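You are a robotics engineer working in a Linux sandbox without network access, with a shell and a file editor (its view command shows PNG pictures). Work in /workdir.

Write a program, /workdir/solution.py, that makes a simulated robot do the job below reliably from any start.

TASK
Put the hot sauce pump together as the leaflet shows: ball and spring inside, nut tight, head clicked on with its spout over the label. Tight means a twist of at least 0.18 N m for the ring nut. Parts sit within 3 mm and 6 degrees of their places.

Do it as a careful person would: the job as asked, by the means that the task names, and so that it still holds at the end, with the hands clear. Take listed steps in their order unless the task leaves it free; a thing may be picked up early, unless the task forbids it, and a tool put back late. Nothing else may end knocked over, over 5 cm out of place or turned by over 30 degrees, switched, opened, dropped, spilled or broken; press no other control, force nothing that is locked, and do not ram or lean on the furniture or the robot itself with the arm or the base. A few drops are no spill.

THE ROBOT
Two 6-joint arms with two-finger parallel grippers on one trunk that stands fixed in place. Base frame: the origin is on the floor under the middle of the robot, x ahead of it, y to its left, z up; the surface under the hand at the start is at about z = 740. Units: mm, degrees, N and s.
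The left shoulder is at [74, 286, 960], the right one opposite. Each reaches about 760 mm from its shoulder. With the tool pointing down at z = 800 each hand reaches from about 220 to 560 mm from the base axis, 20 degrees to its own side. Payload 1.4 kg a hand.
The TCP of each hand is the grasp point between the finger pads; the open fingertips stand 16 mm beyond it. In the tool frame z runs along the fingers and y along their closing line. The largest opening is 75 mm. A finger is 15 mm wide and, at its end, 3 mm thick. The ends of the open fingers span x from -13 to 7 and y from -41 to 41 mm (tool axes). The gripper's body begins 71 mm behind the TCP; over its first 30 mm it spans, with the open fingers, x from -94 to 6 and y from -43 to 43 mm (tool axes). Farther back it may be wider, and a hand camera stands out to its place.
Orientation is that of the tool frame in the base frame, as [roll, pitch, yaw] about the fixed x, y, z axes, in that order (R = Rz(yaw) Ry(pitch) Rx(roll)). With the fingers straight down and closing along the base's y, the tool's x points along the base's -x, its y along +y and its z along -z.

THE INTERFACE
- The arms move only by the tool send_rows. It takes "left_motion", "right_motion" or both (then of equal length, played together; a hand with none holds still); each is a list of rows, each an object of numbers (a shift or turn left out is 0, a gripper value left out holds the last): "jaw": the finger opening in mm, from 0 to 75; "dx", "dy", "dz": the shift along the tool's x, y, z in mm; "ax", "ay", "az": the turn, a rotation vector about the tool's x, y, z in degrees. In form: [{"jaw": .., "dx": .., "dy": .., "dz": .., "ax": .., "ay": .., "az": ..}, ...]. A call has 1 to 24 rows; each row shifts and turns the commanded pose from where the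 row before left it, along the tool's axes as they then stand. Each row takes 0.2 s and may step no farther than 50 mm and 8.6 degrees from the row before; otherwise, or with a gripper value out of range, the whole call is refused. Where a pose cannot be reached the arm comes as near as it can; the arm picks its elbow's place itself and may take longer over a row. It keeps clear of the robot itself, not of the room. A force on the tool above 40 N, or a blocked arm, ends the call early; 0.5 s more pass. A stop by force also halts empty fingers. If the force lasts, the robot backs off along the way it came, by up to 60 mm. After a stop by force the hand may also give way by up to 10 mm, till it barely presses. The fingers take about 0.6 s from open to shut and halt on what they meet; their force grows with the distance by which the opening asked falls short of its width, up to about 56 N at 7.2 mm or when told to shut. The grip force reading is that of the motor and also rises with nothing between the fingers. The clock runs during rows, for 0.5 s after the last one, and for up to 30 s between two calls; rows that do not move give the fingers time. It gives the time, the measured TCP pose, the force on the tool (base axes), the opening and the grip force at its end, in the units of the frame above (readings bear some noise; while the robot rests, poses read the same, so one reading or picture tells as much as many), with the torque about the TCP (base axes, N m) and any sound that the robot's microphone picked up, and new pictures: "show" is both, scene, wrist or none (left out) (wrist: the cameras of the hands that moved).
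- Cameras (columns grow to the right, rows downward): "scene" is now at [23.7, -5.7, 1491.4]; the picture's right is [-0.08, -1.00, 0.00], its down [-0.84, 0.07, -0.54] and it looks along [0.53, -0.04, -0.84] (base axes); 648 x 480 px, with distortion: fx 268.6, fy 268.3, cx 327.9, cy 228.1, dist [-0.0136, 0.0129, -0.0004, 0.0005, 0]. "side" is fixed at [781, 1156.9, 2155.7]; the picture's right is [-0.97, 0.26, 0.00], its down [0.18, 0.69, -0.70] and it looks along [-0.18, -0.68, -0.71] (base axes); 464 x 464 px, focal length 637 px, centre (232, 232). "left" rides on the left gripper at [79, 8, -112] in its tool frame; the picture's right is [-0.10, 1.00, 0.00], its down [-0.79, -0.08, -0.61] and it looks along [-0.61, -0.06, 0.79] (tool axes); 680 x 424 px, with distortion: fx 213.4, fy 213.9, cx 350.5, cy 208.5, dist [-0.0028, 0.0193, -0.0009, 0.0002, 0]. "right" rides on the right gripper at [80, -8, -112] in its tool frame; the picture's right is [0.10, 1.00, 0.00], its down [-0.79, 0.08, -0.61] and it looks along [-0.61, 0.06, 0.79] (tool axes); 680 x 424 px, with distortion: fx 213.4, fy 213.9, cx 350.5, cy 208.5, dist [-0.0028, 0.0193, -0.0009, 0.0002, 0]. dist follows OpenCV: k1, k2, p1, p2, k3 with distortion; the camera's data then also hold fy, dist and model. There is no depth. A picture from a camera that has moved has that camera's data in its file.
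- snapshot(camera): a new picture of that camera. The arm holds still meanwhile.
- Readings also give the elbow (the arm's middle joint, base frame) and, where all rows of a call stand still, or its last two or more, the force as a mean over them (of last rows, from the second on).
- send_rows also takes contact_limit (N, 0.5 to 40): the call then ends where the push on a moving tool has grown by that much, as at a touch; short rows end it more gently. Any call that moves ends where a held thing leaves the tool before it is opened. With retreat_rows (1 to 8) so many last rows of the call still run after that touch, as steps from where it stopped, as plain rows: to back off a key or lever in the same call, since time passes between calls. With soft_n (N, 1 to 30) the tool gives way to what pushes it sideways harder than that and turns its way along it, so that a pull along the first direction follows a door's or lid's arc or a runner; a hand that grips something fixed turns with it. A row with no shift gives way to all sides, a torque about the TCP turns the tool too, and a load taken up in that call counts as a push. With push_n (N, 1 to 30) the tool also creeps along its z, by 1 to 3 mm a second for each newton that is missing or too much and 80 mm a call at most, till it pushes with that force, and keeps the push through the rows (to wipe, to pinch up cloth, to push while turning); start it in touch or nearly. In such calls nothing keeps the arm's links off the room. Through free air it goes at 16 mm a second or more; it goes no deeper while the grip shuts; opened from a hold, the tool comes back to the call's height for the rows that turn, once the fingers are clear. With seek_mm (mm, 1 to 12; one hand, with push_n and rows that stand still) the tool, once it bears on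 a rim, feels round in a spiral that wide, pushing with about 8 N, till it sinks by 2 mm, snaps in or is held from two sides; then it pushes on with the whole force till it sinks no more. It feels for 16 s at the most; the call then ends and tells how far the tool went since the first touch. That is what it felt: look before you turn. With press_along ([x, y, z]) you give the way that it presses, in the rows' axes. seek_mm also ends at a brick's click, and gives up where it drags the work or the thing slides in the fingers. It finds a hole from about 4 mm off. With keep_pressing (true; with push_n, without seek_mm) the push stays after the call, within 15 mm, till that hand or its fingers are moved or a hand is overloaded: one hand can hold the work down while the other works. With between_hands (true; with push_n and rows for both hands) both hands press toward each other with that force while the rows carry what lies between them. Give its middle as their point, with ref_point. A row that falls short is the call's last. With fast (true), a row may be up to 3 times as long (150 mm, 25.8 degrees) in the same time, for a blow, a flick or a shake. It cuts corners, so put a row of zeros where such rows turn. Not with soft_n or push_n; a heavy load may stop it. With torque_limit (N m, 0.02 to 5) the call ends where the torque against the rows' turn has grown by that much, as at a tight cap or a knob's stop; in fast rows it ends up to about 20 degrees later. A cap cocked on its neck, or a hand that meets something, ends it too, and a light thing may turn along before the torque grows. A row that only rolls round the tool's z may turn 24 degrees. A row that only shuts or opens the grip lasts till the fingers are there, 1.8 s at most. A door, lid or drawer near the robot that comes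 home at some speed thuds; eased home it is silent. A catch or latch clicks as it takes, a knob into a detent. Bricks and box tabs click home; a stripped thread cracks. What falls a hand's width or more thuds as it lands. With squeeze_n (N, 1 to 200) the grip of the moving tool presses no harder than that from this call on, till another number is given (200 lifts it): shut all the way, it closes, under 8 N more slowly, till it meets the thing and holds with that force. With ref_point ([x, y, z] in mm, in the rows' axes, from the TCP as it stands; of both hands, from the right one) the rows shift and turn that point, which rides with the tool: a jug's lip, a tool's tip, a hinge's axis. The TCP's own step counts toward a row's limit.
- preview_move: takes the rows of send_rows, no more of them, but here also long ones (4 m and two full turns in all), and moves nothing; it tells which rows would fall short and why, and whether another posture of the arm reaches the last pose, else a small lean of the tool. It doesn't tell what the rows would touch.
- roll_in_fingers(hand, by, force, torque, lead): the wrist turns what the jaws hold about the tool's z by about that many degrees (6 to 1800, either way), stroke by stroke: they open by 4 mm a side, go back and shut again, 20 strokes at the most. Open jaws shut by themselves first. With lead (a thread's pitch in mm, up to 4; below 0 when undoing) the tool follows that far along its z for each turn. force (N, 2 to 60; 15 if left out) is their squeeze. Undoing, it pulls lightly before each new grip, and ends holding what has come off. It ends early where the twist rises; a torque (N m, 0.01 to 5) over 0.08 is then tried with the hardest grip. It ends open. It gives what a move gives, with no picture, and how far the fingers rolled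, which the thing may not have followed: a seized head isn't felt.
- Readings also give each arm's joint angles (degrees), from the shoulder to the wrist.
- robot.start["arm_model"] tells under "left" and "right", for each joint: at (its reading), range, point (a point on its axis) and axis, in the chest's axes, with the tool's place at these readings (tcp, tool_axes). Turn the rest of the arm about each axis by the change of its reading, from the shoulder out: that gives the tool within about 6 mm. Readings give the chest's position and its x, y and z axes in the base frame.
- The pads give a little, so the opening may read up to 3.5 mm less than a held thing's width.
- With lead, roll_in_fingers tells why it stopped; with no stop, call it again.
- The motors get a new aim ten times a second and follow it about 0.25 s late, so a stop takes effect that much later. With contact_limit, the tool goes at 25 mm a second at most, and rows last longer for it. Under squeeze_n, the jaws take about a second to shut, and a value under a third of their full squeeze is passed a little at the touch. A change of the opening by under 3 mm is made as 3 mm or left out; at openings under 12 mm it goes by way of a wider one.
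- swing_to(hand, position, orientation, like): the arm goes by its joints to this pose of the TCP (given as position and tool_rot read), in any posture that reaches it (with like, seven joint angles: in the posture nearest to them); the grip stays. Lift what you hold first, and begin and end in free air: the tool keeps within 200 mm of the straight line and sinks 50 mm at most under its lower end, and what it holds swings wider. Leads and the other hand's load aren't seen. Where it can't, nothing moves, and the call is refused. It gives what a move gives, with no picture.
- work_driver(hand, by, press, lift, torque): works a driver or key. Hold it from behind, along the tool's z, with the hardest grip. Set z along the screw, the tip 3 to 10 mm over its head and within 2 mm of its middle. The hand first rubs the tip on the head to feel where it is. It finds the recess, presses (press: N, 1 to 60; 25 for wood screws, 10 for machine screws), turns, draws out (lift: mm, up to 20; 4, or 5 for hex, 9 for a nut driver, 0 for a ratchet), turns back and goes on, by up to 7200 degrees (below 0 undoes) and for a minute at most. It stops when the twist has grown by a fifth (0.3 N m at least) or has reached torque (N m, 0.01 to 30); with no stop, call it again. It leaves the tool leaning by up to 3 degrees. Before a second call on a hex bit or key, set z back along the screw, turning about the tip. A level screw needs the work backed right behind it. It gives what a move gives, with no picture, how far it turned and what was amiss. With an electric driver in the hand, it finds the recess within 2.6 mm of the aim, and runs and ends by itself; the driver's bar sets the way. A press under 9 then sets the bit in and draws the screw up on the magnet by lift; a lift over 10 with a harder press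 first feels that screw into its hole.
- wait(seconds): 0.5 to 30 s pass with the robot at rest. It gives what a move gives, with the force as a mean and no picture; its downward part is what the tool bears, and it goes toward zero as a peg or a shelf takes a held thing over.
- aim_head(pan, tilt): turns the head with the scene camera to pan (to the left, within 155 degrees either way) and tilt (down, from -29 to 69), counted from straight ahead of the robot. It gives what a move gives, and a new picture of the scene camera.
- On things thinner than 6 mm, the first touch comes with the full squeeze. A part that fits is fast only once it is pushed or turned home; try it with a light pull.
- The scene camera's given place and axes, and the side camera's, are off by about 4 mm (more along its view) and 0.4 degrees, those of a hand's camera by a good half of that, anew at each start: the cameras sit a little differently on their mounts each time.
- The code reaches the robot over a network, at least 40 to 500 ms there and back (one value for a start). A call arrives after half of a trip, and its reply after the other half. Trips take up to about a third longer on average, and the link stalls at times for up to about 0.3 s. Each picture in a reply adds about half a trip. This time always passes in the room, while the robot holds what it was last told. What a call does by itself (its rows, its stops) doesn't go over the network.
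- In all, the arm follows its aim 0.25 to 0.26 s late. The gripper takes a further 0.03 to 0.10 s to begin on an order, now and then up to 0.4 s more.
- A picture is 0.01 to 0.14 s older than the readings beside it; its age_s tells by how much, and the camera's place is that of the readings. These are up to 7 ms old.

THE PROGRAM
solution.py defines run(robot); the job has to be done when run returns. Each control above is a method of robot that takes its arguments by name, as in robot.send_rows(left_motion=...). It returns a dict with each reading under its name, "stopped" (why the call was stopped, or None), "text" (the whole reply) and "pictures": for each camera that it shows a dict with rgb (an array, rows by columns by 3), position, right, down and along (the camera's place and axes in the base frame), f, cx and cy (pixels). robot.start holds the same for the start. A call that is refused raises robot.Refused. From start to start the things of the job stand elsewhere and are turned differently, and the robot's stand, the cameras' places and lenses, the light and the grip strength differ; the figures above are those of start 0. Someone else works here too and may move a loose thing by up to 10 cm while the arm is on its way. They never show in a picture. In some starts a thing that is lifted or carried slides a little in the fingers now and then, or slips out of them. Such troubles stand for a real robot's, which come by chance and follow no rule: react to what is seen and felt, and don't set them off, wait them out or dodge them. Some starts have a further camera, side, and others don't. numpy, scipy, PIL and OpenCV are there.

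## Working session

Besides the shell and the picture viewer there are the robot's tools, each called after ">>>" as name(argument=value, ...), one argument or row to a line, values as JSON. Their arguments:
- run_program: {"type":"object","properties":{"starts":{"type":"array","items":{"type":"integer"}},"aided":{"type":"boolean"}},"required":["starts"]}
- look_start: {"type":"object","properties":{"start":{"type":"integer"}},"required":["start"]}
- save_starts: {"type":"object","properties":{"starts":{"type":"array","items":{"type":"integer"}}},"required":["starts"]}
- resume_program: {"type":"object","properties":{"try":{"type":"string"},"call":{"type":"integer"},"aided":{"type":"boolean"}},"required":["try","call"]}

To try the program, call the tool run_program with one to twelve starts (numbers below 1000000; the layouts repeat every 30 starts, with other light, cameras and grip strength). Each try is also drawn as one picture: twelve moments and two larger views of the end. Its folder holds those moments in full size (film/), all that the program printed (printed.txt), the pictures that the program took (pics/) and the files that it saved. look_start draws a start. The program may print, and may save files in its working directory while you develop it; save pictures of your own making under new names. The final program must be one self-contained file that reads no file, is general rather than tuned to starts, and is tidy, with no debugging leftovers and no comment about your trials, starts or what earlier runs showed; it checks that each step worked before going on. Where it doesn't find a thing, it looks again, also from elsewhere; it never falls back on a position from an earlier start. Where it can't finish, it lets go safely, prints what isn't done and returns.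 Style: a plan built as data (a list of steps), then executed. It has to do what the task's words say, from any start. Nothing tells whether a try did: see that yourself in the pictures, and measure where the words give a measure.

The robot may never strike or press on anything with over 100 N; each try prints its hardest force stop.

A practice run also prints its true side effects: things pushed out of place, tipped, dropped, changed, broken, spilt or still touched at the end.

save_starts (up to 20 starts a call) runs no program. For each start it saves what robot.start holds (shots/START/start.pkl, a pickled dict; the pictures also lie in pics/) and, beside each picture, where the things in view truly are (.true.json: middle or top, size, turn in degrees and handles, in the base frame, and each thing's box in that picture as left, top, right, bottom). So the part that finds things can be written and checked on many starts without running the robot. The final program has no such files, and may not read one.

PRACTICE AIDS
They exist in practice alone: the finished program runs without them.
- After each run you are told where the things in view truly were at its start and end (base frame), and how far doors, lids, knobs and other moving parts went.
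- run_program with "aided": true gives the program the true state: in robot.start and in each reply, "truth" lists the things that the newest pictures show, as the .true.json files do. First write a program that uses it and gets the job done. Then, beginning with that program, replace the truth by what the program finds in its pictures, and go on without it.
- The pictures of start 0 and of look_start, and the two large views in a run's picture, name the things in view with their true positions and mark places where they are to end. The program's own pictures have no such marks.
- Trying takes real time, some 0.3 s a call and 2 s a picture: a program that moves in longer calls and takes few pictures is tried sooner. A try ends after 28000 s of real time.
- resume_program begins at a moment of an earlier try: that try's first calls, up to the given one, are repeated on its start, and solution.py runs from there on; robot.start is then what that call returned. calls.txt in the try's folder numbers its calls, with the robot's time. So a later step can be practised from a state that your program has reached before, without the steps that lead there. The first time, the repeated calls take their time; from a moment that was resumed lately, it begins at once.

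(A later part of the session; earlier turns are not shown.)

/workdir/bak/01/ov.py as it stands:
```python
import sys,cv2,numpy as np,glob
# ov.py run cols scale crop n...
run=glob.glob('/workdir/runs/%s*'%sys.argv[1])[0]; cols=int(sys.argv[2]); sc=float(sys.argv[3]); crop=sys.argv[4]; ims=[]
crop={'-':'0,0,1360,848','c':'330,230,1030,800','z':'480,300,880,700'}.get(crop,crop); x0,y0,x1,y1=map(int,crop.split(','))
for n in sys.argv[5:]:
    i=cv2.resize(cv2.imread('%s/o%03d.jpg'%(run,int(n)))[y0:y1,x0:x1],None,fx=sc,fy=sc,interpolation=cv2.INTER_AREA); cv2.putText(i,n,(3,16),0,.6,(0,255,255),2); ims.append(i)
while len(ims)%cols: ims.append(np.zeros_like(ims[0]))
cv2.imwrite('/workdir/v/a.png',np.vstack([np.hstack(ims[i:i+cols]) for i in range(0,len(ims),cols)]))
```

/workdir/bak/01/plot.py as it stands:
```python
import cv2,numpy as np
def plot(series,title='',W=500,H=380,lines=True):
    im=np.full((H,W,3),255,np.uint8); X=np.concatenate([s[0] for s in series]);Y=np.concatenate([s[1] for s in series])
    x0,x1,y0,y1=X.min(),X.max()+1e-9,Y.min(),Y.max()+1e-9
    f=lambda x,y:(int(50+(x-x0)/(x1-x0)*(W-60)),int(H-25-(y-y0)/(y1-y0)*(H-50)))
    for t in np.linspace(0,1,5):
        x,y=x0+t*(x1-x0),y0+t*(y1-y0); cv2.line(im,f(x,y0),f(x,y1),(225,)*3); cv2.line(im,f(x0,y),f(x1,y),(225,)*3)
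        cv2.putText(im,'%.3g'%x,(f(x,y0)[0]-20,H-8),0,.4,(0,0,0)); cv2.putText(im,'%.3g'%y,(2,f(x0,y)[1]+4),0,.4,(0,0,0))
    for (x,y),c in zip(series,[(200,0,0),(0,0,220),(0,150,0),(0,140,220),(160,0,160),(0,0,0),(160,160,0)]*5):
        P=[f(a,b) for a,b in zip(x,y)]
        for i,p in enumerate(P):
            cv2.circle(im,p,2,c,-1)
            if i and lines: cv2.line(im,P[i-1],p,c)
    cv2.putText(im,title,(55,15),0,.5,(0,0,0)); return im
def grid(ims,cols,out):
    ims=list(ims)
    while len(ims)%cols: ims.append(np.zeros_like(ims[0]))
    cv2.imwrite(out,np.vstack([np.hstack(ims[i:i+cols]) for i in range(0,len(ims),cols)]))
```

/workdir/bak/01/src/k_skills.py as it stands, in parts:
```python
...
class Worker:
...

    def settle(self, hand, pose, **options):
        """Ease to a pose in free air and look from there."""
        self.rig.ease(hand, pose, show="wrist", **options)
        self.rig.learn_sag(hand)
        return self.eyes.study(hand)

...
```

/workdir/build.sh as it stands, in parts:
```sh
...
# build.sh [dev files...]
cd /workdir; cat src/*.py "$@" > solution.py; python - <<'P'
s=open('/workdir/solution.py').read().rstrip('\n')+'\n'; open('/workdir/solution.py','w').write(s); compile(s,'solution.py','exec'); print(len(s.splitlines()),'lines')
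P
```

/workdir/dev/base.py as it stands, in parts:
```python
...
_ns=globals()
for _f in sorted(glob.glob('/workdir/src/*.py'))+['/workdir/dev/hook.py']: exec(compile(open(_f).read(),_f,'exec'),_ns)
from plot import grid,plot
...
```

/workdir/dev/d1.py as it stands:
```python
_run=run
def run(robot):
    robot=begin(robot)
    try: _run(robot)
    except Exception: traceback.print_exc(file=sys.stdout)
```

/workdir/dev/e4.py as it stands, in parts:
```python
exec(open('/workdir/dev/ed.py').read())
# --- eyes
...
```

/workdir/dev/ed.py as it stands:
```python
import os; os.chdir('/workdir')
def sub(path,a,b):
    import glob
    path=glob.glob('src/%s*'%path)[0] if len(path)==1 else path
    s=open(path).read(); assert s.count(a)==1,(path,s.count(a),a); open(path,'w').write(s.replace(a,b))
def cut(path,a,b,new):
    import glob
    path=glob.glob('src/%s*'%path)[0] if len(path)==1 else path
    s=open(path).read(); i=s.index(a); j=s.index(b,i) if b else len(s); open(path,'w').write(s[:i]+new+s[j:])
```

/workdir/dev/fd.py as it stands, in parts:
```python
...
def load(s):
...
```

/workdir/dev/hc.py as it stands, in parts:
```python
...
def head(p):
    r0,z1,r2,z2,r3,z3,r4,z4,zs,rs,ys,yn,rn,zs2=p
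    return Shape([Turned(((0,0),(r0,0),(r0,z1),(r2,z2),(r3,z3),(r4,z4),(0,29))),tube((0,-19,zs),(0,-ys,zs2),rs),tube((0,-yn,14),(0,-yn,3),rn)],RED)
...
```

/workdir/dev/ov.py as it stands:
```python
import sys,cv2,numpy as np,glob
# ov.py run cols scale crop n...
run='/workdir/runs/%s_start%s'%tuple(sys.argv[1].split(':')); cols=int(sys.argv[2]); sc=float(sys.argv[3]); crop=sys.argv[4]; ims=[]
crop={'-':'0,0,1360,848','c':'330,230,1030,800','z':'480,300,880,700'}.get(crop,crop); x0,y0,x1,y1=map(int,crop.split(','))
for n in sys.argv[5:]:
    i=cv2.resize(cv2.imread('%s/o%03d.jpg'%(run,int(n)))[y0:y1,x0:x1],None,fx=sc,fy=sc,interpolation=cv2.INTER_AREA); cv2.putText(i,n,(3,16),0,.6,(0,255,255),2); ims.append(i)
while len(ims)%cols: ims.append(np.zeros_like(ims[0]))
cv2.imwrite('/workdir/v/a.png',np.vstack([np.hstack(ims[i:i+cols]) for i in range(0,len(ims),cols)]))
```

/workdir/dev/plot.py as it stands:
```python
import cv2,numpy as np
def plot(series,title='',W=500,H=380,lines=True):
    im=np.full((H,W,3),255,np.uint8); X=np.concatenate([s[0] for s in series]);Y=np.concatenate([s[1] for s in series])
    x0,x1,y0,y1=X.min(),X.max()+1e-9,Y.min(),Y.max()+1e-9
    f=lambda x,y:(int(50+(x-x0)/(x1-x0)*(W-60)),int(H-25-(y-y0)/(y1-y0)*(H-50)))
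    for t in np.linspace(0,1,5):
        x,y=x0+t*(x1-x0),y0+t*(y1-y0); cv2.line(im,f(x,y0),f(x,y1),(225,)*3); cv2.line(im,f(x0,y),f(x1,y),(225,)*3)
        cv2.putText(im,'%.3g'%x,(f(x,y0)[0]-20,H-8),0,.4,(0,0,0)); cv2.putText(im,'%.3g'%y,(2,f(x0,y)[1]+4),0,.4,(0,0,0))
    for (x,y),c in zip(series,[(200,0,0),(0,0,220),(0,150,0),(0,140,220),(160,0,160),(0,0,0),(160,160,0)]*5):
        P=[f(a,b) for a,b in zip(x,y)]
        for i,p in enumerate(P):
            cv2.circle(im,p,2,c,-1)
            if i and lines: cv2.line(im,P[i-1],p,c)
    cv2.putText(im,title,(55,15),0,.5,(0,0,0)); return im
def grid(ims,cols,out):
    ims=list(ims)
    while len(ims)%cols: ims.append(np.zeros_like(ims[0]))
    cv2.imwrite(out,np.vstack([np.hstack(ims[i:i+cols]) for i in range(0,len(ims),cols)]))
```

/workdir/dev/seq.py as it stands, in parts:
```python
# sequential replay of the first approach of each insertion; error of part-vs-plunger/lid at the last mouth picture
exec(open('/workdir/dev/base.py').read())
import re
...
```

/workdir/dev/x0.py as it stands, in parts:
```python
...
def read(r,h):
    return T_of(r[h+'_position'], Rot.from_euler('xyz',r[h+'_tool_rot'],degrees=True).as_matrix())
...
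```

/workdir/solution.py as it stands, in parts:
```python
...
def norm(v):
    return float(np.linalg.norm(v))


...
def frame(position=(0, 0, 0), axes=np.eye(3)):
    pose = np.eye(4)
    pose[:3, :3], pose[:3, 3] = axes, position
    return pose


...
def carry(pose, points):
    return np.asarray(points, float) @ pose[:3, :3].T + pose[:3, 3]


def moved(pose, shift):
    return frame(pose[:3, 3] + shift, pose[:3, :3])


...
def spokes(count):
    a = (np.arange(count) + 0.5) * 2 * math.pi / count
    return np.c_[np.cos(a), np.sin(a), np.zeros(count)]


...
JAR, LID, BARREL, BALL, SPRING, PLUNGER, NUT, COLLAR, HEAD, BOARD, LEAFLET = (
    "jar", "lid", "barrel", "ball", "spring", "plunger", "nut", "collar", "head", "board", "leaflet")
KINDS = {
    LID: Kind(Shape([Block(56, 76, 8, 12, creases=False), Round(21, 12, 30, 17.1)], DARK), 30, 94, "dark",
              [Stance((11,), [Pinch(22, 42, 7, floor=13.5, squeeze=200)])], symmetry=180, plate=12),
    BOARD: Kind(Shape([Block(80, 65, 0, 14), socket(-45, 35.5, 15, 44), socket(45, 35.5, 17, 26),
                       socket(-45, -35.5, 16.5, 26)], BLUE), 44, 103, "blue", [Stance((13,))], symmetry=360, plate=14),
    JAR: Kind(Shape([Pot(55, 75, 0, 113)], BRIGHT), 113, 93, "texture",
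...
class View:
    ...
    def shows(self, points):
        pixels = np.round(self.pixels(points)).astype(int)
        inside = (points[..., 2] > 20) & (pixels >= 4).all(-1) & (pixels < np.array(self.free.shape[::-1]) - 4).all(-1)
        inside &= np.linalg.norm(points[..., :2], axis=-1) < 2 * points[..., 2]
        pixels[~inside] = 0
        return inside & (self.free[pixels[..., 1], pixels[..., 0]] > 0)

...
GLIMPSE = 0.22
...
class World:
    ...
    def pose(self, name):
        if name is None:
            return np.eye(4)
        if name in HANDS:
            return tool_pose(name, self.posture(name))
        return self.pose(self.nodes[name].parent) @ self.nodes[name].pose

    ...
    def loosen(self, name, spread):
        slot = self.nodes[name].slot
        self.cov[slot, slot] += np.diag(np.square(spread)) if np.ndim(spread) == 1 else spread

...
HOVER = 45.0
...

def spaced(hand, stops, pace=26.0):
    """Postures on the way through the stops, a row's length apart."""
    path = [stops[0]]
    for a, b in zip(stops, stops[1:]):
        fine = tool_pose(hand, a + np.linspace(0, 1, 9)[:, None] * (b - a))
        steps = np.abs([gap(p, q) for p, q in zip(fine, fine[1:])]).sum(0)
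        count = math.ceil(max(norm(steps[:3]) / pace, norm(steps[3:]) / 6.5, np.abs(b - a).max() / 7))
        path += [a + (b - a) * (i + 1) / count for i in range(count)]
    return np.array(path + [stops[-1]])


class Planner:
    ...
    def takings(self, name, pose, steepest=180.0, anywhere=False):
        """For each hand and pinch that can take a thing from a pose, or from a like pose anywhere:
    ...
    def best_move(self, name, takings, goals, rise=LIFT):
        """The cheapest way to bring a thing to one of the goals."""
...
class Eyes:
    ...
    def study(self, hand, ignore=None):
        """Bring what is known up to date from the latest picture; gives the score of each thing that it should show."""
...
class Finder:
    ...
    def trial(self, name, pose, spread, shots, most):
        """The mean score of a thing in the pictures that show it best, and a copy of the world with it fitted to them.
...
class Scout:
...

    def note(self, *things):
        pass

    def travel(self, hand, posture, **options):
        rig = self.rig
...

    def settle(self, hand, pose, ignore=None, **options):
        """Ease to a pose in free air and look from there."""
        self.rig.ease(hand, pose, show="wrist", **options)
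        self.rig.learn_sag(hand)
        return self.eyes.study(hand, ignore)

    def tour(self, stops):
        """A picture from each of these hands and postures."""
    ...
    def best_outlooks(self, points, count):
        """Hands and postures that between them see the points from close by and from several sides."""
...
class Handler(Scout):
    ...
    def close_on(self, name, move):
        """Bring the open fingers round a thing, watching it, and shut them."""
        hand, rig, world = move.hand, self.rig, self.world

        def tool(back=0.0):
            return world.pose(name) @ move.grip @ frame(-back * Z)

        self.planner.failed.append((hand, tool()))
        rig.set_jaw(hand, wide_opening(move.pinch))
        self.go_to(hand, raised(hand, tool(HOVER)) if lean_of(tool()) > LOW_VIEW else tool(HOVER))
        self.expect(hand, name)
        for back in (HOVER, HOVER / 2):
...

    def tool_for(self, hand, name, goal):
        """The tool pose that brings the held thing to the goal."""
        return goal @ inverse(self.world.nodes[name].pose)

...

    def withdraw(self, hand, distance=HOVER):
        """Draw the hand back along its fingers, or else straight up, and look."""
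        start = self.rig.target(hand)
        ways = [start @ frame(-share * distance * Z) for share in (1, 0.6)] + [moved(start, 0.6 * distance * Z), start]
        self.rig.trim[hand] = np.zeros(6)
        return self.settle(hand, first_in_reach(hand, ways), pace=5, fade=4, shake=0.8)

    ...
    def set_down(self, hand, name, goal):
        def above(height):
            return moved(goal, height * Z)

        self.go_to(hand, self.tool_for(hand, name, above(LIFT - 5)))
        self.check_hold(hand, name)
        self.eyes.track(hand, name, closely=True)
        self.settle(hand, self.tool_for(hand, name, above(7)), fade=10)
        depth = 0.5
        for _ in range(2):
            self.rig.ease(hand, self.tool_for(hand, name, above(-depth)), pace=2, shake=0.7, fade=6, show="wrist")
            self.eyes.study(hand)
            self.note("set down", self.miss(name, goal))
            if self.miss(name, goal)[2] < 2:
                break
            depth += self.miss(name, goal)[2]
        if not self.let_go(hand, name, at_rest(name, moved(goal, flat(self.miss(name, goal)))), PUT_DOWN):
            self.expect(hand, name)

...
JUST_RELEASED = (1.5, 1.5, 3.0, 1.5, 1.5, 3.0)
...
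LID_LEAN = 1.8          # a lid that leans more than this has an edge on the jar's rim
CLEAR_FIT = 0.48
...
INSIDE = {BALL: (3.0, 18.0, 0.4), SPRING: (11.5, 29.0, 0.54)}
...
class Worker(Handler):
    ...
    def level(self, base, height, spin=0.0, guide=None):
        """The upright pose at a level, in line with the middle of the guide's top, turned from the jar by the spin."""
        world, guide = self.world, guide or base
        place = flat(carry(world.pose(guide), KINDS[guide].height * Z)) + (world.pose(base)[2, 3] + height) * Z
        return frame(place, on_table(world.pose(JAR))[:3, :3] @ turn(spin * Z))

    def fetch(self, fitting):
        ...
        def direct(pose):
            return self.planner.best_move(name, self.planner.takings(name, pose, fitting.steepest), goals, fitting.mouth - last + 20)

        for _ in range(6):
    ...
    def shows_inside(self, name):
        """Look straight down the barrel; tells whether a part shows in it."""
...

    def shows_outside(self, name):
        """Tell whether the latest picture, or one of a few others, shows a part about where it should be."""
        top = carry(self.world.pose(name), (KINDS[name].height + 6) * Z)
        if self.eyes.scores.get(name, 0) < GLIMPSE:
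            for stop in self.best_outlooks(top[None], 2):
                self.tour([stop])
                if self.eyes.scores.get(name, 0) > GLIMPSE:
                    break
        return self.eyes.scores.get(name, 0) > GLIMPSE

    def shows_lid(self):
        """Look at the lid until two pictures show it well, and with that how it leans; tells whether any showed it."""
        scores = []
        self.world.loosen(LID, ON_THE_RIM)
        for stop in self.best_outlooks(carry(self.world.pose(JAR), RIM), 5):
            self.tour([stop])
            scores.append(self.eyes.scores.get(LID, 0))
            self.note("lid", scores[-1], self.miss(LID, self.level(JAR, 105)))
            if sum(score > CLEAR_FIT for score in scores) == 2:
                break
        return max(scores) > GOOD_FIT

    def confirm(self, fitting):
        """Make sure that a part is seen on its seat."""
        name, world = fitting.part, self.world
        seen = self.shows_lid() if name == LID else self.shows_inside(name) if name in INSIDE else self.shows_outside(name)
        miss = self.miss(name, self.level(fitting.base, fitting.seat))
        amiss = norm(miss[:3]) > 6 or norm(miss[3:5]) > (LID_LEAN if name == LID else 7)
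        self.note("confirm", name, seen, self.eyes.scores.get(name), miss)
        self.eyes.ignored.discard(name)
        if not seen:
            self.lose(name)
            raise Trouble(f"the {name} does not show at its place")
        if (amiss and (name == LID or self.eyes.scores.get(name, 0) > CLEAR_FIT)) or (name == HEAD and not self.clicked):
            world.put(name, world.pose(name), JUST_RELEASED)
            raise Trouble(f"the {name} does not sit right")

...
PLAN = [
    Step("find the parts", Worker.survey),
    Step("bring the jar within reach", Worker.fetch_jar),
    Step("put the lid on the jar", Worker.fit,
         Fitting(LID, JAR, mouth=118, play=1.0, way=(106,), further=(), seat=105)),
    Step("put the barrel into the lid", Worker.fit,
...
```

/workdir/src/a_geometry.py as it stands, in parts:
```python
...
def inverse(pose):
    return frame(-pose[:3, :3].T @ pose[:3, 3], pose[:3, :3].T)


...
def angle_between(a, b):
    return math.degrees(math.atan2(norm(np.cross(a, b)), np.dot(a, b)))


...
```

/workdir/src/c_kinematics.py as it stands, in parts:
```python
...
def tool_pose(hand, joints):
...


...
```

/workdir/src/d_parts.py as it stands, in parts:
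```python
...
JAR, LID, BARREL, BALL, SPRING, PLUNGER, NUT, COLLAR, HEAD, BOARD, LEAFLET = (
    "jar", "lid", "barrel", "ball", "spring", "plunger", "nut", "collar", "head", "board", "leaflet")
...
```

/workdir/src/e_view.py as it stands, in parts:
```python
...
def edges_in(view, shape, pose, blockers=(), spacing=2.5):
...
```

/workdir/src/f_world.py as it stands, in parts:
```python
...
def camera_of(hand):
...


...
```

```bash
cd /workdir && cat src/c_kinematics.py; grep -n "note(" src/*.py | wc -l; awk 'length>130{print FILENAME": "FNR": "length}' src/*.py; python -m pyflakes --version 2>/dev/null; python -c "import pyflakes" ; python -c "import pylint"
```

```text
# --------------------------------------------------------------------------- the arms' build

HANDS = ("left", "right")
MIRROR = {"left": -1, "right": 1}
SHOULDER = {"left": np.array([60.0, 300.0, 959.6]), "right": np.array([60.0, -300.0, 959.6])}
JOINT_LOW = np.array([-148.0, -88.0, 2.0, -88.0, 2.0, -118.0])
JOINT_HIGH = np.array([173.0, 118.0, 175.0, 88.0, 178.0, 118.0])
JOINT_ZERO = np.array([0.0, 0.0, 0.0, 0.0, 90.0, 0.0])
JOINT_AXIS = (2, 1, 1, 1, 0, 2)
LINK = np.array([(0, 0, 0), (20.5, 0, 0), (0, 0, 264), (-60, 0, 244.9), (0, 0, 74), (0, 0, 166)], float)
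TCP_OFFSET = np.array([44.0, 0.0, 0.0])
FINGER_TIP = 16.0
FINGER_BACK = 6.0
# A finger's sections in the tool frame: z, its thickness, and x of its slanted edge.
FINGER = np.array([(16, 3.0, -2.0), (13, 3.6, -5.2), (6, 4.9, -11.9), (-4, 6.5, -19.6), (-15, 9.2, -26.4),
                   (-30, 15.8, -36.4), (-45, 22.0, -47.5), (-71, 32.0, -94.0)])
FINGER_CORNERS = np.array([(FINGER_BACK, 0, FINGER_TIP), (FINGER[0, 2], 0, FINGER_TIP)])


def about(axis, degrees):
    """Rotation matrices about x, y or z (0, 1, 2), for any array of angles."""
    a = np.radians(degrees)
    i, j = (axis + 1) % 3, (axis + 2) % 3
    m = np.zeros(np.shape(a) + (3, 3))
    m[..., axis, axis] = 1
    m[..., i, i] = m[..., j, j] = np.cos(a)
    m[..., j, i], m[..., i, j] = np.sin(a), -np.sin(a)
    return m


def frames(positions, axes):
    poses = np.zeros(np.broadcast_shapes(np.shape(positions)[:-1], np.shape(axes)[:-2]) + (4, 4))
    poses[..., :3, :3], poses[..., :3, 3], poses[..., 3, 3] = axes, positions, 1
    return poses


def joint_sign(hand, index):
    return 1 if JOINT_AXIS[index] == 1 else MIRROR[hand]


def joint_frames(hand, joints):
    """Place and axes of each joint, for any array of postures."""
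    joints = np.asarray(joints, float)
    place, axes, found = SHOULDER[hand], np.eye(3), []
    for i, axis in enumerate(JOINT_AXIS):
        place = place + axes @ LINK[i]
        axes = axes @ about(axis, joint_sign(hand, i) * (joints[..., i] - JOINT_ZERO[i]))
        found.append((place, axes))
    return found


def tool_pose(hand, joints):
    place, axes = joint_frames(hand, joints)[-1]
    return frames(place + axes @ TCP_OFFSET, axes)


def posture_for(hand, poses):
    """Joint angles for any array of tool poses; not-a-number where a pose is out of reach."""
    axes = poses[..., :3, :3]
    wrist = poses[..., :3, 3] - axes @ (TCP_OFFSET + LINK[5]) - SHOULDER[hand]
    heading = np.degrees(np.arctan2(wrist[..., 1], wrist[..., 0]))
    axes = about(2, -heading) @ axes
    side = -np.degrees(np.arcsin(np.clip(axes[..., 1, 2], -1, 1)))
    pitch = np.arctan2(axes[..., 0, 2], axes[..., 2, 2]) % (2 * math.pi)
    rest = about(0, -side) @ about(1, -np.degrees(pitch)) @ axes
    roll = np.degrees(np.arctan2(rest[..., 1, 0], rest[..., 0, 0]))
    out = np.hypot(wrist[..., 0], wrist[..., 1]) - LINK[1, 0] - LINK[4, 2] * np.sin(pitch)
    up = wrist[..., 2] - LINK[4, 2] * np.cos(pitch)
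    upper, fore = norm(LINK[2]), norm(LINK[3])
    cosine = (out ** 2 + up ** 2 - upper ** 2 - fore ** 2) / (2 * upper * fore)
    bend = np.arccos(np.where(np.abs(cosine) <= 1, cosine, np.nan))
    shoulder = np.degrees(np.arctan2(out, up) - np.arctan2(fore * np.sin(bend), upper + fore * np.cos(bend)))
    elbow = np.degrees(bend + math.atan2(-LINK[3, 0], LINK[3, 2]))
    m = MIRROR[hand]
    return np.stack([m * heading, shoulder, elbow, np.degrees(pitch) - shoulder - elbow, 90 + m * side, m * roll], -1)


def room_in_joints(joints):
    """Degrees to the nearest joint stop or to a straight elbow; far below zero when out of reach."""
    room = np.minimum(joints - JOINT_LOW, JOINT_HIGH - joints).min(-1)
    return np.nan_to_num(np.minimum(room, (joints[..., 2] - 22.0) / 2), nan=-90.0)


def pointing(heading, tilt):
    """Tool axes with the fingers down, leaning by tilt toward the heading, and the camera behind them."""
    return about(2, heading) @ about(1, -np.asarray(tilt, float)) @ np.diag([-1.0, 1.0, -1.0])


def finger_outline(opening):
    """The fingers' edges as the hand's own camera sees them."""
    lines = []
    for side in (-1, 1):
        back = [np.array([FINGER_BACK, side * (opening / 2 + thick), z]) for z, thick, _ in FINGER[1:-1]]
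        slant = [np.array([x, side * opening / 2, z]) for z, _, x in FINGER[1:-1]]
        lines += [(a, b, side * Y) for a, b in zip(back, back[1:])]
        lines += [(a, b, -side * Y) for a, b in zip(slant, slant[1:])]
    return Shape([Wires(lines)], DARK)


def gripper_hulls(opening):
    """Corner points of convex pieces that cover the gripper, in the tool frame."""
    hulls = [np.array([(x, y, z) for x in (-94, 8) for y in (-50, 50) for z in (-68, -100)], float)]
    for side in (-1, 1):
        rings = [[(FINGER_BACK, side * opening / 2, z), (FINGER_BACK, side * (opening / 2 + thick), z),
                  (x, side * opening / 2, z)] for z, thick, x in FINGER]
        hulls += [np.array(a + b) for a, b in zip(rings, rings[1:])]
    return hulls


def hand_spheres(opening):
    """Centres and radii of spheres that cover the fingers, the gripper's body and the camera, in the tool frame."""
    spheres = []
    for z in (14, 9, 3, -4, -12, -21, -31, -43, -57):
        thick, slant = (np.interp(-z, -FINGER[:, 0], FINGER[:, i]) for i in (1, 2))
        r = thick / 2
        for x in np.linspace(FINGER_BACK - r, slant + r, 2 if z > 0 else 3):
            spheres += [(x, side * (opening / 2 + r), z, r - min(z, 0) / 15) for side in (-1, 1)]
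    spheres += [(x, y, -86, 22) for x in (-78, -44, -10) for y in (-40, 0, 40)]
    spheres += [(-44, 0, -120, 45), (-44, 0, -166, 48), (20, 0, -128, 22), (52, 0, -128, 20)]
    spheres += [(87, y, -118, 20) for y in (-14, 14)]
    return np.array(spheres, float)


def arm_spheres(hand, joints, spheres):
    """Centres, for any array of postures, and radii of the given tool-frame spheres and of those along the arm."""
    chain = joint_frames(hand, joints)
    place, axes = chain[-1]
    on_tool = place[..., None, :] + (spheres[:, :3] + TCP_OFFSET) @ np.swapaxes(axes, -1, -2)
    on_forearm = [chain[3][0] + share * (chain[2][0] - chain[3][0]) for share in (0, 0.25, 0.5, 0.75, 1)]
    wrist_motor = chain[4][0] - 68 * chain[3][1][..., 0]
    centres = np.concatenate([on_tool, np.stack(on_forearm + [wrist_motor], -2)], -2)
    return centres, np.r_[spheres[:, 3], np.full(len(on_forearm), 55.0), 42.0]


21
src/m_assembly.py: 58: 133Traceback (most recent call last):
  File "<string>", line 1, in <module>
    import pyflakes
ModuleNotFoundError: No module named 'pyflakes'
Traceback (most recent call last):
  File "<string>", line 1, in <module>
    import pylint
ModuleNotFoundError: No module named 'pylint'
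```

```bash
cd /workdir && grep -B14 -A22 'TROUBLE the plunger does not sit' runs/049_start170/out.txt | cut -c1-200; echo ..........; grep -B14 -A22 'TROUBLE the nut does not show' runs/049_start176/out.txt | cut -c1-220
```

```text
    pic 117 r lid 0.72 collar 0.62 barrel 0.92 plunger 0.65
  [243 807s] brought 109 [-0.87 -0.08 -0.43 -0.16 -0.09  0.09]
    pic 118 r lid 0.72 collar 0.68 barrel 0.92 plunger 0.67
  [244 811s] brought 109 [-0.98 -0.24 -0.2  -0.2  -0.13  0.17]
    pic 119 r lid 0.72 collar 0.64 barrel 0.91 plunger 0.63
  [245 816s] brought 109 [-0.34  0.56 -1.26 -0.03 -0.07  0.25]
    pic 120 r lid 0.68 collar 0.72 barrel 0.89 plunger 0.66
  [246 820s] brought 96 [-1.83 -0.3   2.34  0.21  0.04  0.27]
    pic 121 r lid 0.68 collar 0.76 barrel 0.95 plunger 0.60
  [247 824s] brought 84 [-1.68 -0.29  1.58  0.28  0.04  0.36]
    pic 122 r lid 0.68 collar 0.77 barrel 0.98 plunger 0.70
  [248 828s] brought 72 [-0.47  1.89  0.61  2.33 -0.52  3.33]
    pic 123 r lid 0.78 collar 0.69 barrel 0.96 plunger 0.53
  [251 836s] confirm plunger True 0.5293914912478099 [ 0.38  0.13  7.27 -0.27 -2.14 -0.01]
  !! TROUBLE the plunger does not sit right @ confirm < fit < carry_out < carry_out < run
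put the plunger into the barrel: the plunger does not sit right
  recover; truth: lid [325, 58] z[845, 875] yaw-135.0 tilt0 | jar [325, 59] z[740, 853] yaw45.0 tilt0 | nut [580, -340] z[740, 761] yaw-124.0 tilt0 | head [695, 237] z[740, 769] yaw15.0 tilt0 | collar
    pic 124 r lid 0.86 barrel 0.98 plunger 0.78
  [255 843s] fit plunger left 15.895369580015622 10.0
    pic 125 l lid 0.70 barrel 0.80 plunger 0.61
    pic 126 l lid 0.70 barrel 0.80 plunger 0.64
    pic 127 l lid 0.70 barrel 0.77 plunger 0.54
  [263 869s] pick miss [-0.36  0.35 -0.8 ]
  [265 873s] grip 12.8 37.5
    pic 128 l lid 0.69 barrel 0.83 plunger 0.71
   after pick plunger [324, 58] z[889, 971] yaw-163.0 tilt1
    pic 129 l lid 0.77 collar 0.95 barrel 0.79 plunger 0.75
    pic 130 l lid 0.68 barrel 0.86 plunger 0.76
  [270 890s] brought 129 [ 0.65 -0.53  1.77 -0.16 -0.25  0.07]
    pic 131 l lid 0.71 barrel 0.81 plunger 0.70
  [271 894s] brought 109 [-0.57 -0.5  -1.15  0.07  0.17  0.18]
    pic 132 l lid 0.69 barrel 0.80 plunger 0.72
  [272 899s] brought 109 [ 0.17 -0.55 -1.16  0.03  0.06  0.03]
    pic 133 l lid 0.73 barrel 0.76 plunger 0.64
  [273 903s] brought 96 [-1.32  0.83 -1.59  0.17  0.2  -0.31]
    pic 134 l lid 0.73 barrel 0.79 plunger 0.59
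  [274 907s] brought 84 [-0.5   0.72 -0.23  0.08 -0.07 -0.27]
..........
    pic 132 r lid 0.94 nut 0.54
  [261 873s] brought 86 [ 0.52 -0.38  0.19 -0.12  0.18 -0.09]
    pic 133 r lid 0.97 nut 0.54
  [262 877s] brought 70 [-0.41 -0.46 -0.86 -0.09 -0.08  0.4 ]
    pic 134 r lid 0.99 nut 0.47 head 0.78 plunger 0.47
  [263 882s] brought 55 [-0.38  0.41  0.33 -0.22  0.07  0.03]
    pic 135 r lid 0.99 nut 0.56 head 0.89 plunger 0.39
  [264 887s] brought 38 [ 0.11  0.5  -0.45 -0.06 -0.21  0.4 ]
    pic 136 r lid 0.99 nut 0.47 head 0.94 plunger 0.54
  [265 892s] brought 23 [ 0.12  0.65  1.84 -0.02  0.01 -0.07]
    pic 137 r lid 0.99 nut 0.14 plunger 0.66
    pic 138 l head 0.79
    pic 139 l head 0.85
  [272 911s] confirm nut False None [ 0.16  0.08 -0.   -0.01  0.01  0.  ]
  !! TROUBLE the nut does not show at its place @ confirm < fit < carry_out < carry_out < run
set the ring nut on the neck: the nut does not show at its place
  recover; truth: lid [330, 51] z[845, 875] yaw-102.0 tilt0 | jar [331, 52] z[740, 853] yaw78.0 tilt0 | nut [330, 51] z[870, 891] yaw97.0 tilt0 | head [449, 302] z[740, 769] yaw36.0 tilt0 | collar [319, -116] z[740, 754]
    pic 140 l 
    pic 141 l lid 0.56 barrel 0.11 plunger 0.42
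      shifted collar 0.33->0.84 [ 1.18  2.18  2.12  0.12  0.41 -0.46]
    pic 142 l lid 0.92 collar 0.84
    pic 143 l lid 0.45 head 0.81 barrel 0.11 plunger 0.31
    pic 144 r lid 0.57 board 0.81 collar 0.80 barrel 0.07 plunger 0.34
    pic 145 r lid 0.59 collar 0.74 barrel 0.08 plunger 0.43
  [283 946s] found nut [(309 37 882 m0.29 s0.27 L), (304 16 882 m0.30 s0.22 L), (409 87 760 m0.16 s0.21 I), (409 87 740 m0.16 s0.14), (381 29 882 m0.30 s0.03 L), (421 6 882 m0.30 s0.02 L)]
    pic 146 l lid 0.60 head 0.93 collar 0.90 barrel 0.08 plunger 0.35
    pic 147 l lid 0.45 head 0.81 barrel 0.09 plunger 0.47
    pic 148 l lid 0.66 collar 0.62 barrel 0.14 plunger 0.43
    pic 149 l lid 0.54 collar 0.64 barrel 0.06 plunger 0.36
  [289 970s] found nut [(254 48 882 m0.50 s0.28 L), (231 47 882 m0.50 s0.25 L), (241 48 878 m0.24 s0.20 I), (241 48 857 m0.24 s0.15)]
  [289 970s] best nut (254 48 882 m0.50 s0.28 L)
    pic 150 l head 0.78
    pic 151 l lid 0.54 head 0.77 plunger 0.44
      shifted lid 0.47->0.59 [-0.34 -0.72 -0.51 -0.53  1.88 -1.59]
    pic 152 l lid 0.59 head 0.79 plunger 0.25
    pic 153 l head 0.80
    pic 154 l lid 0.63 head 0.77 barrel 0.05 plunger 0.44
```

```bash
cd /workdir && awk '/TROUBLE the nut does not show/,/===== tighten/' runs/049_start176/out.txt | grep -v '^ *pic\|shifted' | cut -c1-200 | tail -12; grep 'recover;' runs/049_start170/out.txt | tail -1 | tr '|' '\n' | grep -E 'plunger|spring|barrel'; cp runs/049_start170/o123.jpg v/t1.jpg; python dev/ov.py 049:176 2 0.55 - 137 138 139 141 && cp v/a.png v/b.png && python dev/ov.py 049:170 3 1.0 z 122 123 124
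```

```text
  !! TROUBLE the nut does not show at its place @ confirm < fit < carry_out < carry_out < run
set the ring nut on the neck: the nut does not show at its place
  recover; truth: lid [330, 51] z[845, 875] yaw-102.0 tilt0 | jar [331, 52] z[740, 853] yaw78.0 tilt0 | nut [330, 51] z[870, 891] yaw97.0 tilt0 | head [449, 302] z[740, 769] yaw36.0 tilt0 | collar [31
  [283 946s] found nut [(309 37 882 m0.29 s0.27 L), (304 16 882 m0.30 s0.22 L), (409 87 760 m0.16 s0.21 I), (409 87 740 m0.16 s0.14), (381 29 882 m0.30 s0.03 L), (421 6 882 m0.30 s0.02 L)]
  [289 970s] found nut [(254 48 882 m0.50 s0.28 L), (231 47 882 m0.50 s0.25 L), (241 48 878 m0.24 s0.20 I), (241 48 857 m0.24 s0.15)]
  [289 970s] best nut (254 48 882 m0.50 s0.28 L)
  [305 1036s] found nut [(229 -648 760 m0.36 s0.17 I), (232 -634 765 m0.52 s0.11 L), (209 -648 765 m0.39 s0.12 L), (232 -655 765 m0.46 s0.11 L), (221 -640 765 m0.36 s0.09 L), (229 -648 740 m0.36 s0.07
  [309 1053s] found nut [(231 71 882 m0.35 s0.25 L), (321 36 882 m0.33 s0.25 L), (252 46 882 m0.34 s0.19 L), (307 20 882 m0.33 s0.18 L), (259 -648 760 m0.22 s0.23 I), (232 -648 760 m0.20 s0.23 I), (32
  [309 1053s] best nut (231 71 882 m0.35 s0.25 L)
  TRUTH nut [330, 51] z[870, 891] yaw97.0 tilt0 | jar [331, 52] z[740, 853] yaw78.0 tilt0 | plunger [330, 50] z[845, 926] yaw48.0 tilt0 cpu 64
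CKPT 7 call 309
===== tighten the ring nut
 barrel [325, 57] z[774, 878] yaw2.0 tilt0 
 plunger [325, 57] z[845, 926] yaw-162.0 tilt0 
 spring [324, 57] z[805, 845] yaw-163.0 tilt0 
```

View /workdir/v/b.png

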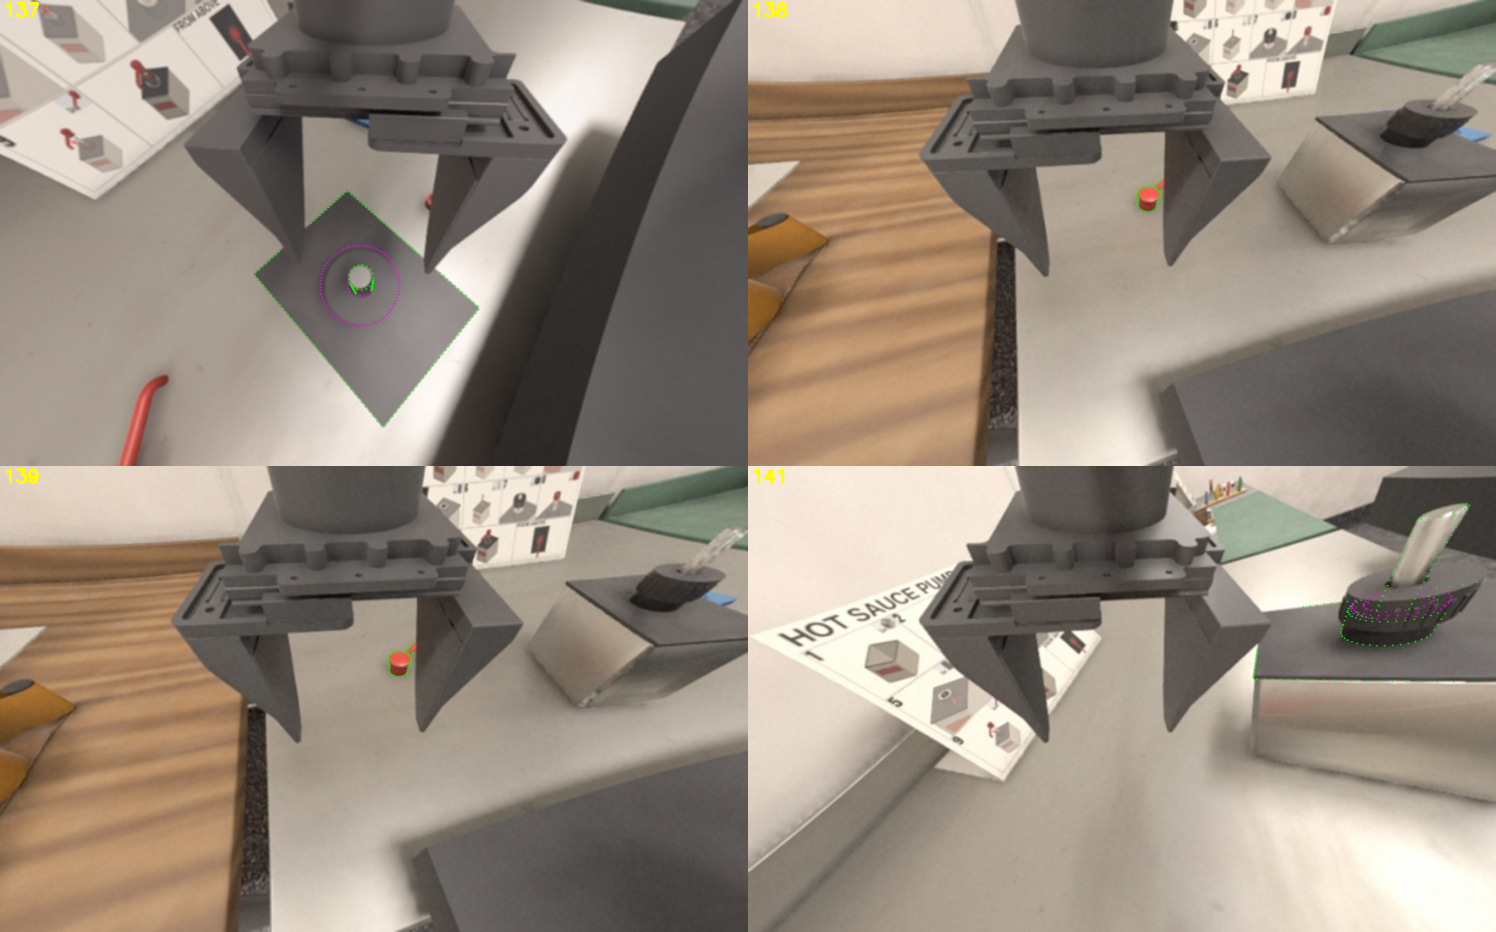

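View /workdir/v/a.png

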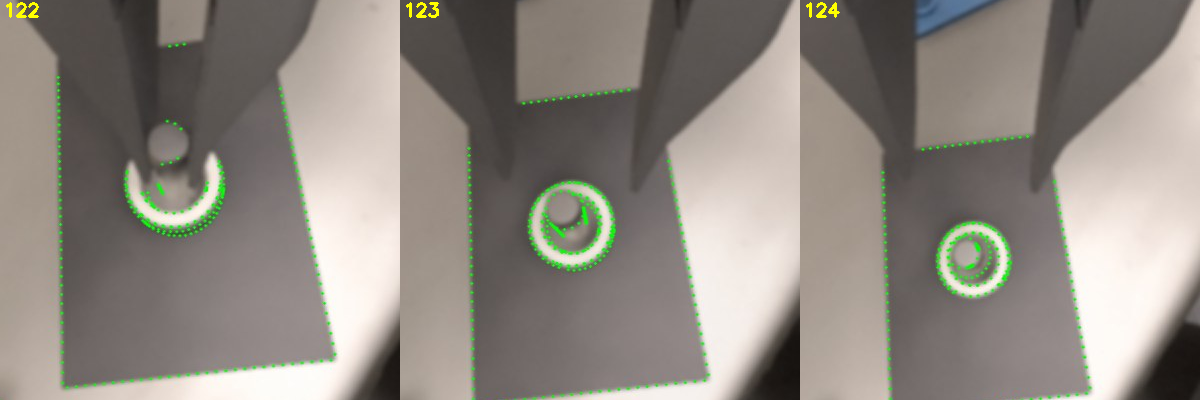

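```bash
cd /workdir && python - <<'E'
exec(open('/workdir/dev/ed.py').read())
cut('m',"    def shows_outside(self, name):","    def shows_lid(self):",'''    def is_amiss(self, fitting):
        miss = self.miss(fitting.part, self.level(fitting.base, fitting.seat))
        return norm(miss[:3]) > 6 or norm(miss[3:5]) > (LID_LEAN if fitting.part == LID else 7)

    def shows_outside(self, fitting):
        """Tell whether the latest picture shows a part on its seat, or else one of a few others shows it near that."""
        name = fitting.part
        if self.eyes.scores.get(name, 0) < GLIMPSE or self.is_amiss(fitting):
            self.world.loosen(name, JUST_RELEASED)
            for stop in self.best_outlooks(carry(self.world.pose(name), 45 * spokes(8) + KINDS[name].height * Z), 3):
                self.tour([stop])
                if self.eyes.scores.get(name, 0) > GLIMPSE:
                    break
        return self.eyes.scores.get(name, 0) > GLIMPSE

''')
cut('m','''        seen = self.shows_lid() if name == LID''',"        self.eyes.ignored.discard(name)",'''        seen = self.shows_lid() if name == LID else self.shows_inside(name) if name in INSIDE else self.shows_outside(fitting)
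        amiss = self.is_amiss(fitting) and (name == LID or self.eyes.scores.get(name, 0) > CLEAR_FIT)
        self.note("confirm", name, seen, self.eyes.scores.get(name), self.miss(name, self.level(fitting.base, fitting.seat)))
''')
sub('m','''        if (amiss and (name == LID or self.eyes.scores.get(name, 0) > CLEAR_FIT)) or (name == HEAD and not self.clicked):''','''        if amiss or (name == HEAD and not self.clicked):''')
sub('m','''            return self.planner.best_move(name, self.planner.takings(name, pose, fitting.steepest), goals, fitting.mouth - last + 20)
''','''            takings = self.planner.takings(name, pose, fitting.steepest)
            return self.planner.best_move(name, takings, goals, fitting.mouth - last + 20)
''')
E
cat > final.sh <<'E'
#!/bin/bash
cd /workdir; python - <<'P'
import glob,re
s=open('/workdir/dev/head.txt').read()+''.join(open(f).read() for f in sorted(glob.glob('/workdir/src/*.py')))
s=s.replace("    def note(self, *things):\n        pass\n\n","")
s=re.sub(r'(?m)^ +self\.note\(.*\n','',s)
s=re.sub(r'\n{4,}','\n\n\n',s).rstrip('\n')+'\n'
assert 'note(' not in s
compile(s,'solution.py','exec'); open('/workdir/solution.py','w').write(s); print(len(s.splitlines()),'lines, longest',max(map(len,s.splitlines())))
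P
E
chmod +x final.sh
cat > dev/head.txt <<'E'
"""Puts the hot sauce pump together as its leaflet shows.

The hands' cameras find the parts and keep watching them: each part's shape is fitted to the pictures, and a Kalman
filter draws from these fits both where the parts are and how far the arms stand from their readings. The job itself
is the list PLAN at the end of this file. Each step checks its outcome, and is tried again if that is not right.
"""

E
./final.sh; cat > dev/lint.py <<'E'
import ast,re,collections
s=open('/workdir/solution.py').read(); t=ast.parse(s)
words=collections.Counter(re.findall(r'[A-Za-z_]\w*',re.sub(r'(?s)""".*?"""|#[^\n]*','',s)))
for n in ast.walk(t):
    names=[]
    if isinstance(n,(ast.FunctionDef,ast.ClassDef)): names=[n.name]
    elif isinstance(n,ast.Name) and isinstance(n.ctx,ast.Store): names=[n.id]
    elif isinstance(n,ast.Attribute) and isinstance(n.ctx,ast.Store): names=[n.attr]
    elif isinstance(n,ast.alias): names=[n.asname or n.name]
    for x in names:
        if words[x]<2: print('unused',x,getattr(n,'lineno',0))
for f in ast.walk(t):
    if isinstance(f,ast.FunctionDef):
        loads={n.id for n in ast.walk(f) if isinstance(n,ast.Name) and isinstance(n.ctx,ast.Load)}
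        stores={n.id for n in ast.walk(f) if isinstance(n,ast.Name) and isinstance(n.ctx,ast.Store)}|{a.arg for a in f.args.args}
        if stores-loads-{'_','self'}: print('local',f.name,stores-loads-{'_','self'})
        # default parameters never passed
calls=collections.defaultdict(list)
for n in ast.walk(t):
    if isinstance(n,ast.Call): calls[getattr(n.func,'attr',getattr(n.func,'id',None))].append(n)
for f in ast.walk(t):
    if isinstance(f,ast.FunctionDef) and f.args.defaults:
        args=[a.arg for a in f.args.args if a.arg!='self']
        for a in args[len(args)-len(f.args.defaults):]:
            if not any(len(c.args)>args.index(a) or any(k.arg in (a,None) for k in c.keywords) or any(isinstance(x,ast.Starred) for x in c.args) for c in calls[f.name]): print('default only',f.name,a)
E
python dev/lint.py; grep -n -i -E "start [0-9]|trial|run [0-9]|debug|earlier|todo" solution.py | head -20
```

```text
2682 lines, longest 130
local edges {'eye'}
local depth {'eye'}
local floors {'free'}
local pick {'rig'}
local tool_for {'hand'}
default only spaced pace
default only settle ignore
default only withdraw distance
904:        """Take the arm to stand as it stood for an earlier picture."""
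1796:    def trial(self, name, pose, spread, shots, most):
1822:        score, world = self.trial(name, guess.pose, guess.spread, shots, most)
1843:        self.world.adopt(self.trial(name, candidate.pose, candidate.spread, shots, 12)[1])
```

```bash
cd /workdir && python - <<'E'
exec(open('/workdir/dev/ed.py').read())
import re,glob
sub('l',"        hand, rig, world = move.hand, self.rig, self.world\n        self.close_on(name, move)","        hand, world = move.hand, self.world\n        self.close_on(name, move)")
for f in glob.glob('src/*.py'):
    s=open(f).read()
    s=s.replace('tool_for(self, hand, name, goal)','tool_for(self, name, goal)').replace('self.tool_for(hand, name,','self.tool_for(name,')
    s=s.replace('def trial(','def fitted(').replace('self.trial(','self.fitted(')
    open(f,'w').write(s)
sub('h',"def spaced(hand, stops, pace=26.0):","def spaced(hand, stops):")
sub('h',"norm(steps[:3]) / pace, norm","norm(steps[:3]) / 26, norm")
sub('k',"def settle(self, hand, pose, ignore=None, **options):","def settle(self, hand, pose, **options):")
sub('k',"return self.eyes.study(hand, ignore)","return self.eyes.study(hand)")
sub('l',"def withdraw(self, hand, distance=HOVER):","def withdraw(self, hand):")
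sub('l',"ways = [start @ frame(-share * distance * Z) for share in (1, 0.6)] + [moved(start, 0.6 * distance * Z), start]","ways = [start @ frame(-share * HOVER * Z) for share in (1, 0.6)] + [moved(start, 0.6 * HOVER * Z), start]")
E
./final.sh; python dev/lint.py; grep -n "tool_for\|\.withdraw(\|ignore=" solution.py | cut -c1-150; grep -n "tool_for\|\.trial(" dev/hook*.py dev/d1.py; sed -n '/def shows_outside/,/def stroke_nut/p' solution.py
```

```text
2682 lines, longest 130
local edges {'eye'}
local depth {'eye'}
local floors {'free'}
1574:    def study(self, hand, ignore=None):
2166:    def tool_for(self, name, goal):
2187:        return self.withdraw(hand).get(name, 0) > GOOD_FIT
2193:        self.go_to(hand, self.tool_for(name, above(LIFT - 5)))
2196:        self.settle(hand, self.tool_for(name, above(7)), fade=10)
2199:            self.rig.ease(hand, self.tool_for(name, above(-depth)), pace=2, shake=0.7, fade=6, show="wrist")
2282:                self.withdraw(hand)
2364:            self.rig.ease(hand, self.tool_for(name, goal(height)), show="wrist", **options)
2381:            jar_seen = self.inspect(hand, name, self.tool_for(name, goal(fitting.mouth + 20)), looks)
2398:        tool = self.tool_for(name, seat)
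2556:                    self.withdraw(hand)
2580:        self.withdraw(hand)
    def shows_outside(self, fitting):
        """Tell whether the latest picture shows a part on its seat, or else one of a few others shows it near that."""
        name = fitting.part
        if self.eyes.scores.get(name, 0) < GLIMPSE or self.is_amiss(fitting):
            self.world.loosen(name, JUST_RELEASED)
            for stop in self.best_outlooks(carry(self.world.pose(name), 45 * spokes(8) + KINDS[name].height * Z), 3):
                self.tour([stop])
                if self.eyes.scores.get(name, 0) > GLIMPSE:
                    break
        return self.eyes.scores.get(name, 0) > GLIMPSE

    def shows_lid(self):
        """Look at the lid until two pictures show it well, and with that how it leans; tells whether any showed it."""
        scores = []
        self.world.loosen(LID, ON_THE_RIM)
        for stop in self.best_outlooks(carry(self.world.pose(JAR), RIM), 5):
            self.tour([stop])
            scores.append(self.eyes.scores.get(LID, 0))
            if sum(score > CLEAR_FIT for score in scores) == 2:
                break
        return max(scores) > GOOD_FIT

    def confirm(self, fitting):
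        """Make sure that a part is seen on its seat."""
        name, world = fitting.part, self.world
        seen = self.shows_lid() if name == LID else self.shows_inside(name) if name in INSIDE else self.shows_outside(fitting)
        amiss = self.is_amiss(fitting) and (name == LID or self.eyes.scores.get(name, 0) > CLEAR_FIT)
        self.eyes.ignored.discard(name)
        if not seen:
            self.lose(name)
            raise Trouble(f"the {name} does not show at its place")
        if amiss or (name == HEAD and not self.clicked):
            world.put(name, world.pose(name), JUST_RELEASED)
            raise Trouble(f"the {name} does not sit right")

    def fit(self, fitting):
        """Put a part in its place; one that was let go there and is nowhere else is in, even if it does not show.
        Once the lid is on, the jar and the parts are tracked by it."""
        name, world = fitting.part, self.world
        self.locate(world.root(JAR))
        if name not in self.entered or name in (LID, HEAD) or self.search(name):
            if world.nodes[name].parent != fitting.base:
                self.install(fitting)
            if name != HEAD or not self.clicked:
                self.confirm(fitting)
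        if name == LID:
            jar = on_table(world.pose(LID))
            world.put(LID, moved(jar, fitting.seat * Z), ON_TABLE)
            world.put(JAR, jar, np.full(6, 0.01), LID)
        else:
            world.put(name, moved(self.level(fitting.base, fitting.seat), self.released), SEATED, fitting.base)
        self.eyes.ignored |= {JAR, name} - {LID, BARREL, PLUNGER, HEAD}

    def stroke_nut(self, hand, degrees):
```

```bash
cd /workdir && cat > dev/ol.py <<'E'
exec(open('/workdir/dev/base.py').read())
for d in sorted(glob.glob('/workdir/runs/049_*')):
    wk=pickle.load(open(d+'/ck_7.pkl','rb')); w=wk.world
    for label,pts in (('old',carry(w.pose(NUT),27*Z)[None]),('new',carry(w.pose(NUT),45*spokes(8)+21*Z))):
        out=[]
        for hand,post in wk.best_outlooks(pts,3):
            cam=tool_pose(hand,post)@w.nodes[camera_of(hand)].pose; p=inverse(cam)@w.pose(NUT)
            e=edges_in(wk.eyes.open_view[hand],KINDS[NUT].shape,p)
            out.append('%s d%.0f off%.0f el%.0f share%.2f'%(hand[0],norm(p[:3,3]),angle_between(p[:3,3],Z),90-angle_between(cam[:3,3]-w.pose(NUT)[:3,3],Z),e.share))
        print(d[-3:],label,' | '.join(out))
E
python dev/ol.py
```

```text
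164 old l d594 off58 el14 share0.10 | l d594 off58 el14 share0.10 | l d594 off58 el14 share0.10
164 new l d190 off36 el44 share1.00 | l d221 off32 el70 share1.00 | r d163 off37 el53 share1.00
167 old l d481 off54 el17 share0.88 | l d481 off54 el17 share0.88 | l d481 off54 el17 share0.88
167 new l d173 off41 el47 share1.00 | l d222 off32 el72 share1.00 | r d233 off31 el61 share1.00
169 old l d567 off57 el15 share0.25 | l d567 off57 el15 share0.25 | l d567 off57 el15 share0.25
169 new r d178 off39 el45 share1.00 | r d225 off29 el69 share1.00 | l d234 off31 el60 share1.00
170 old l d481 off52 el18 share1.00 | l d481 off52 el18 share1.00 | l d481 off52 el18 share1.00
170 new l d229 off30 el70 share1.00 | l d242 off35 el63 share1.00 | r d232 off9 el37 share1.00
171 old l d481 off52 el18 share1.00 | l d481 off52 el18 share1.00 | l d481 off52 el18 share1.00
171 new l d229 off28 el74 share1.00 | r d224 off36 el59 share1.00 | l d238 off34 el63 share1.00
176 old l d485 off52 el18 share1.00 | l d485 off52 el18 share1.00 | l d485 off52 el18 share1.00
176 new l d230 off29 el69 share1.00 | r d237 off28 el57 share1.00 | l d244 off35 el62 share1.00
```

```bash
cd /workdir && mkdir -p bak/16 && cp -r src/* solution.py bak/16/ && md5sum solution.py
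```

```text
a6d27b0c675aff39ace4820aa785b6fd  solution.py
```

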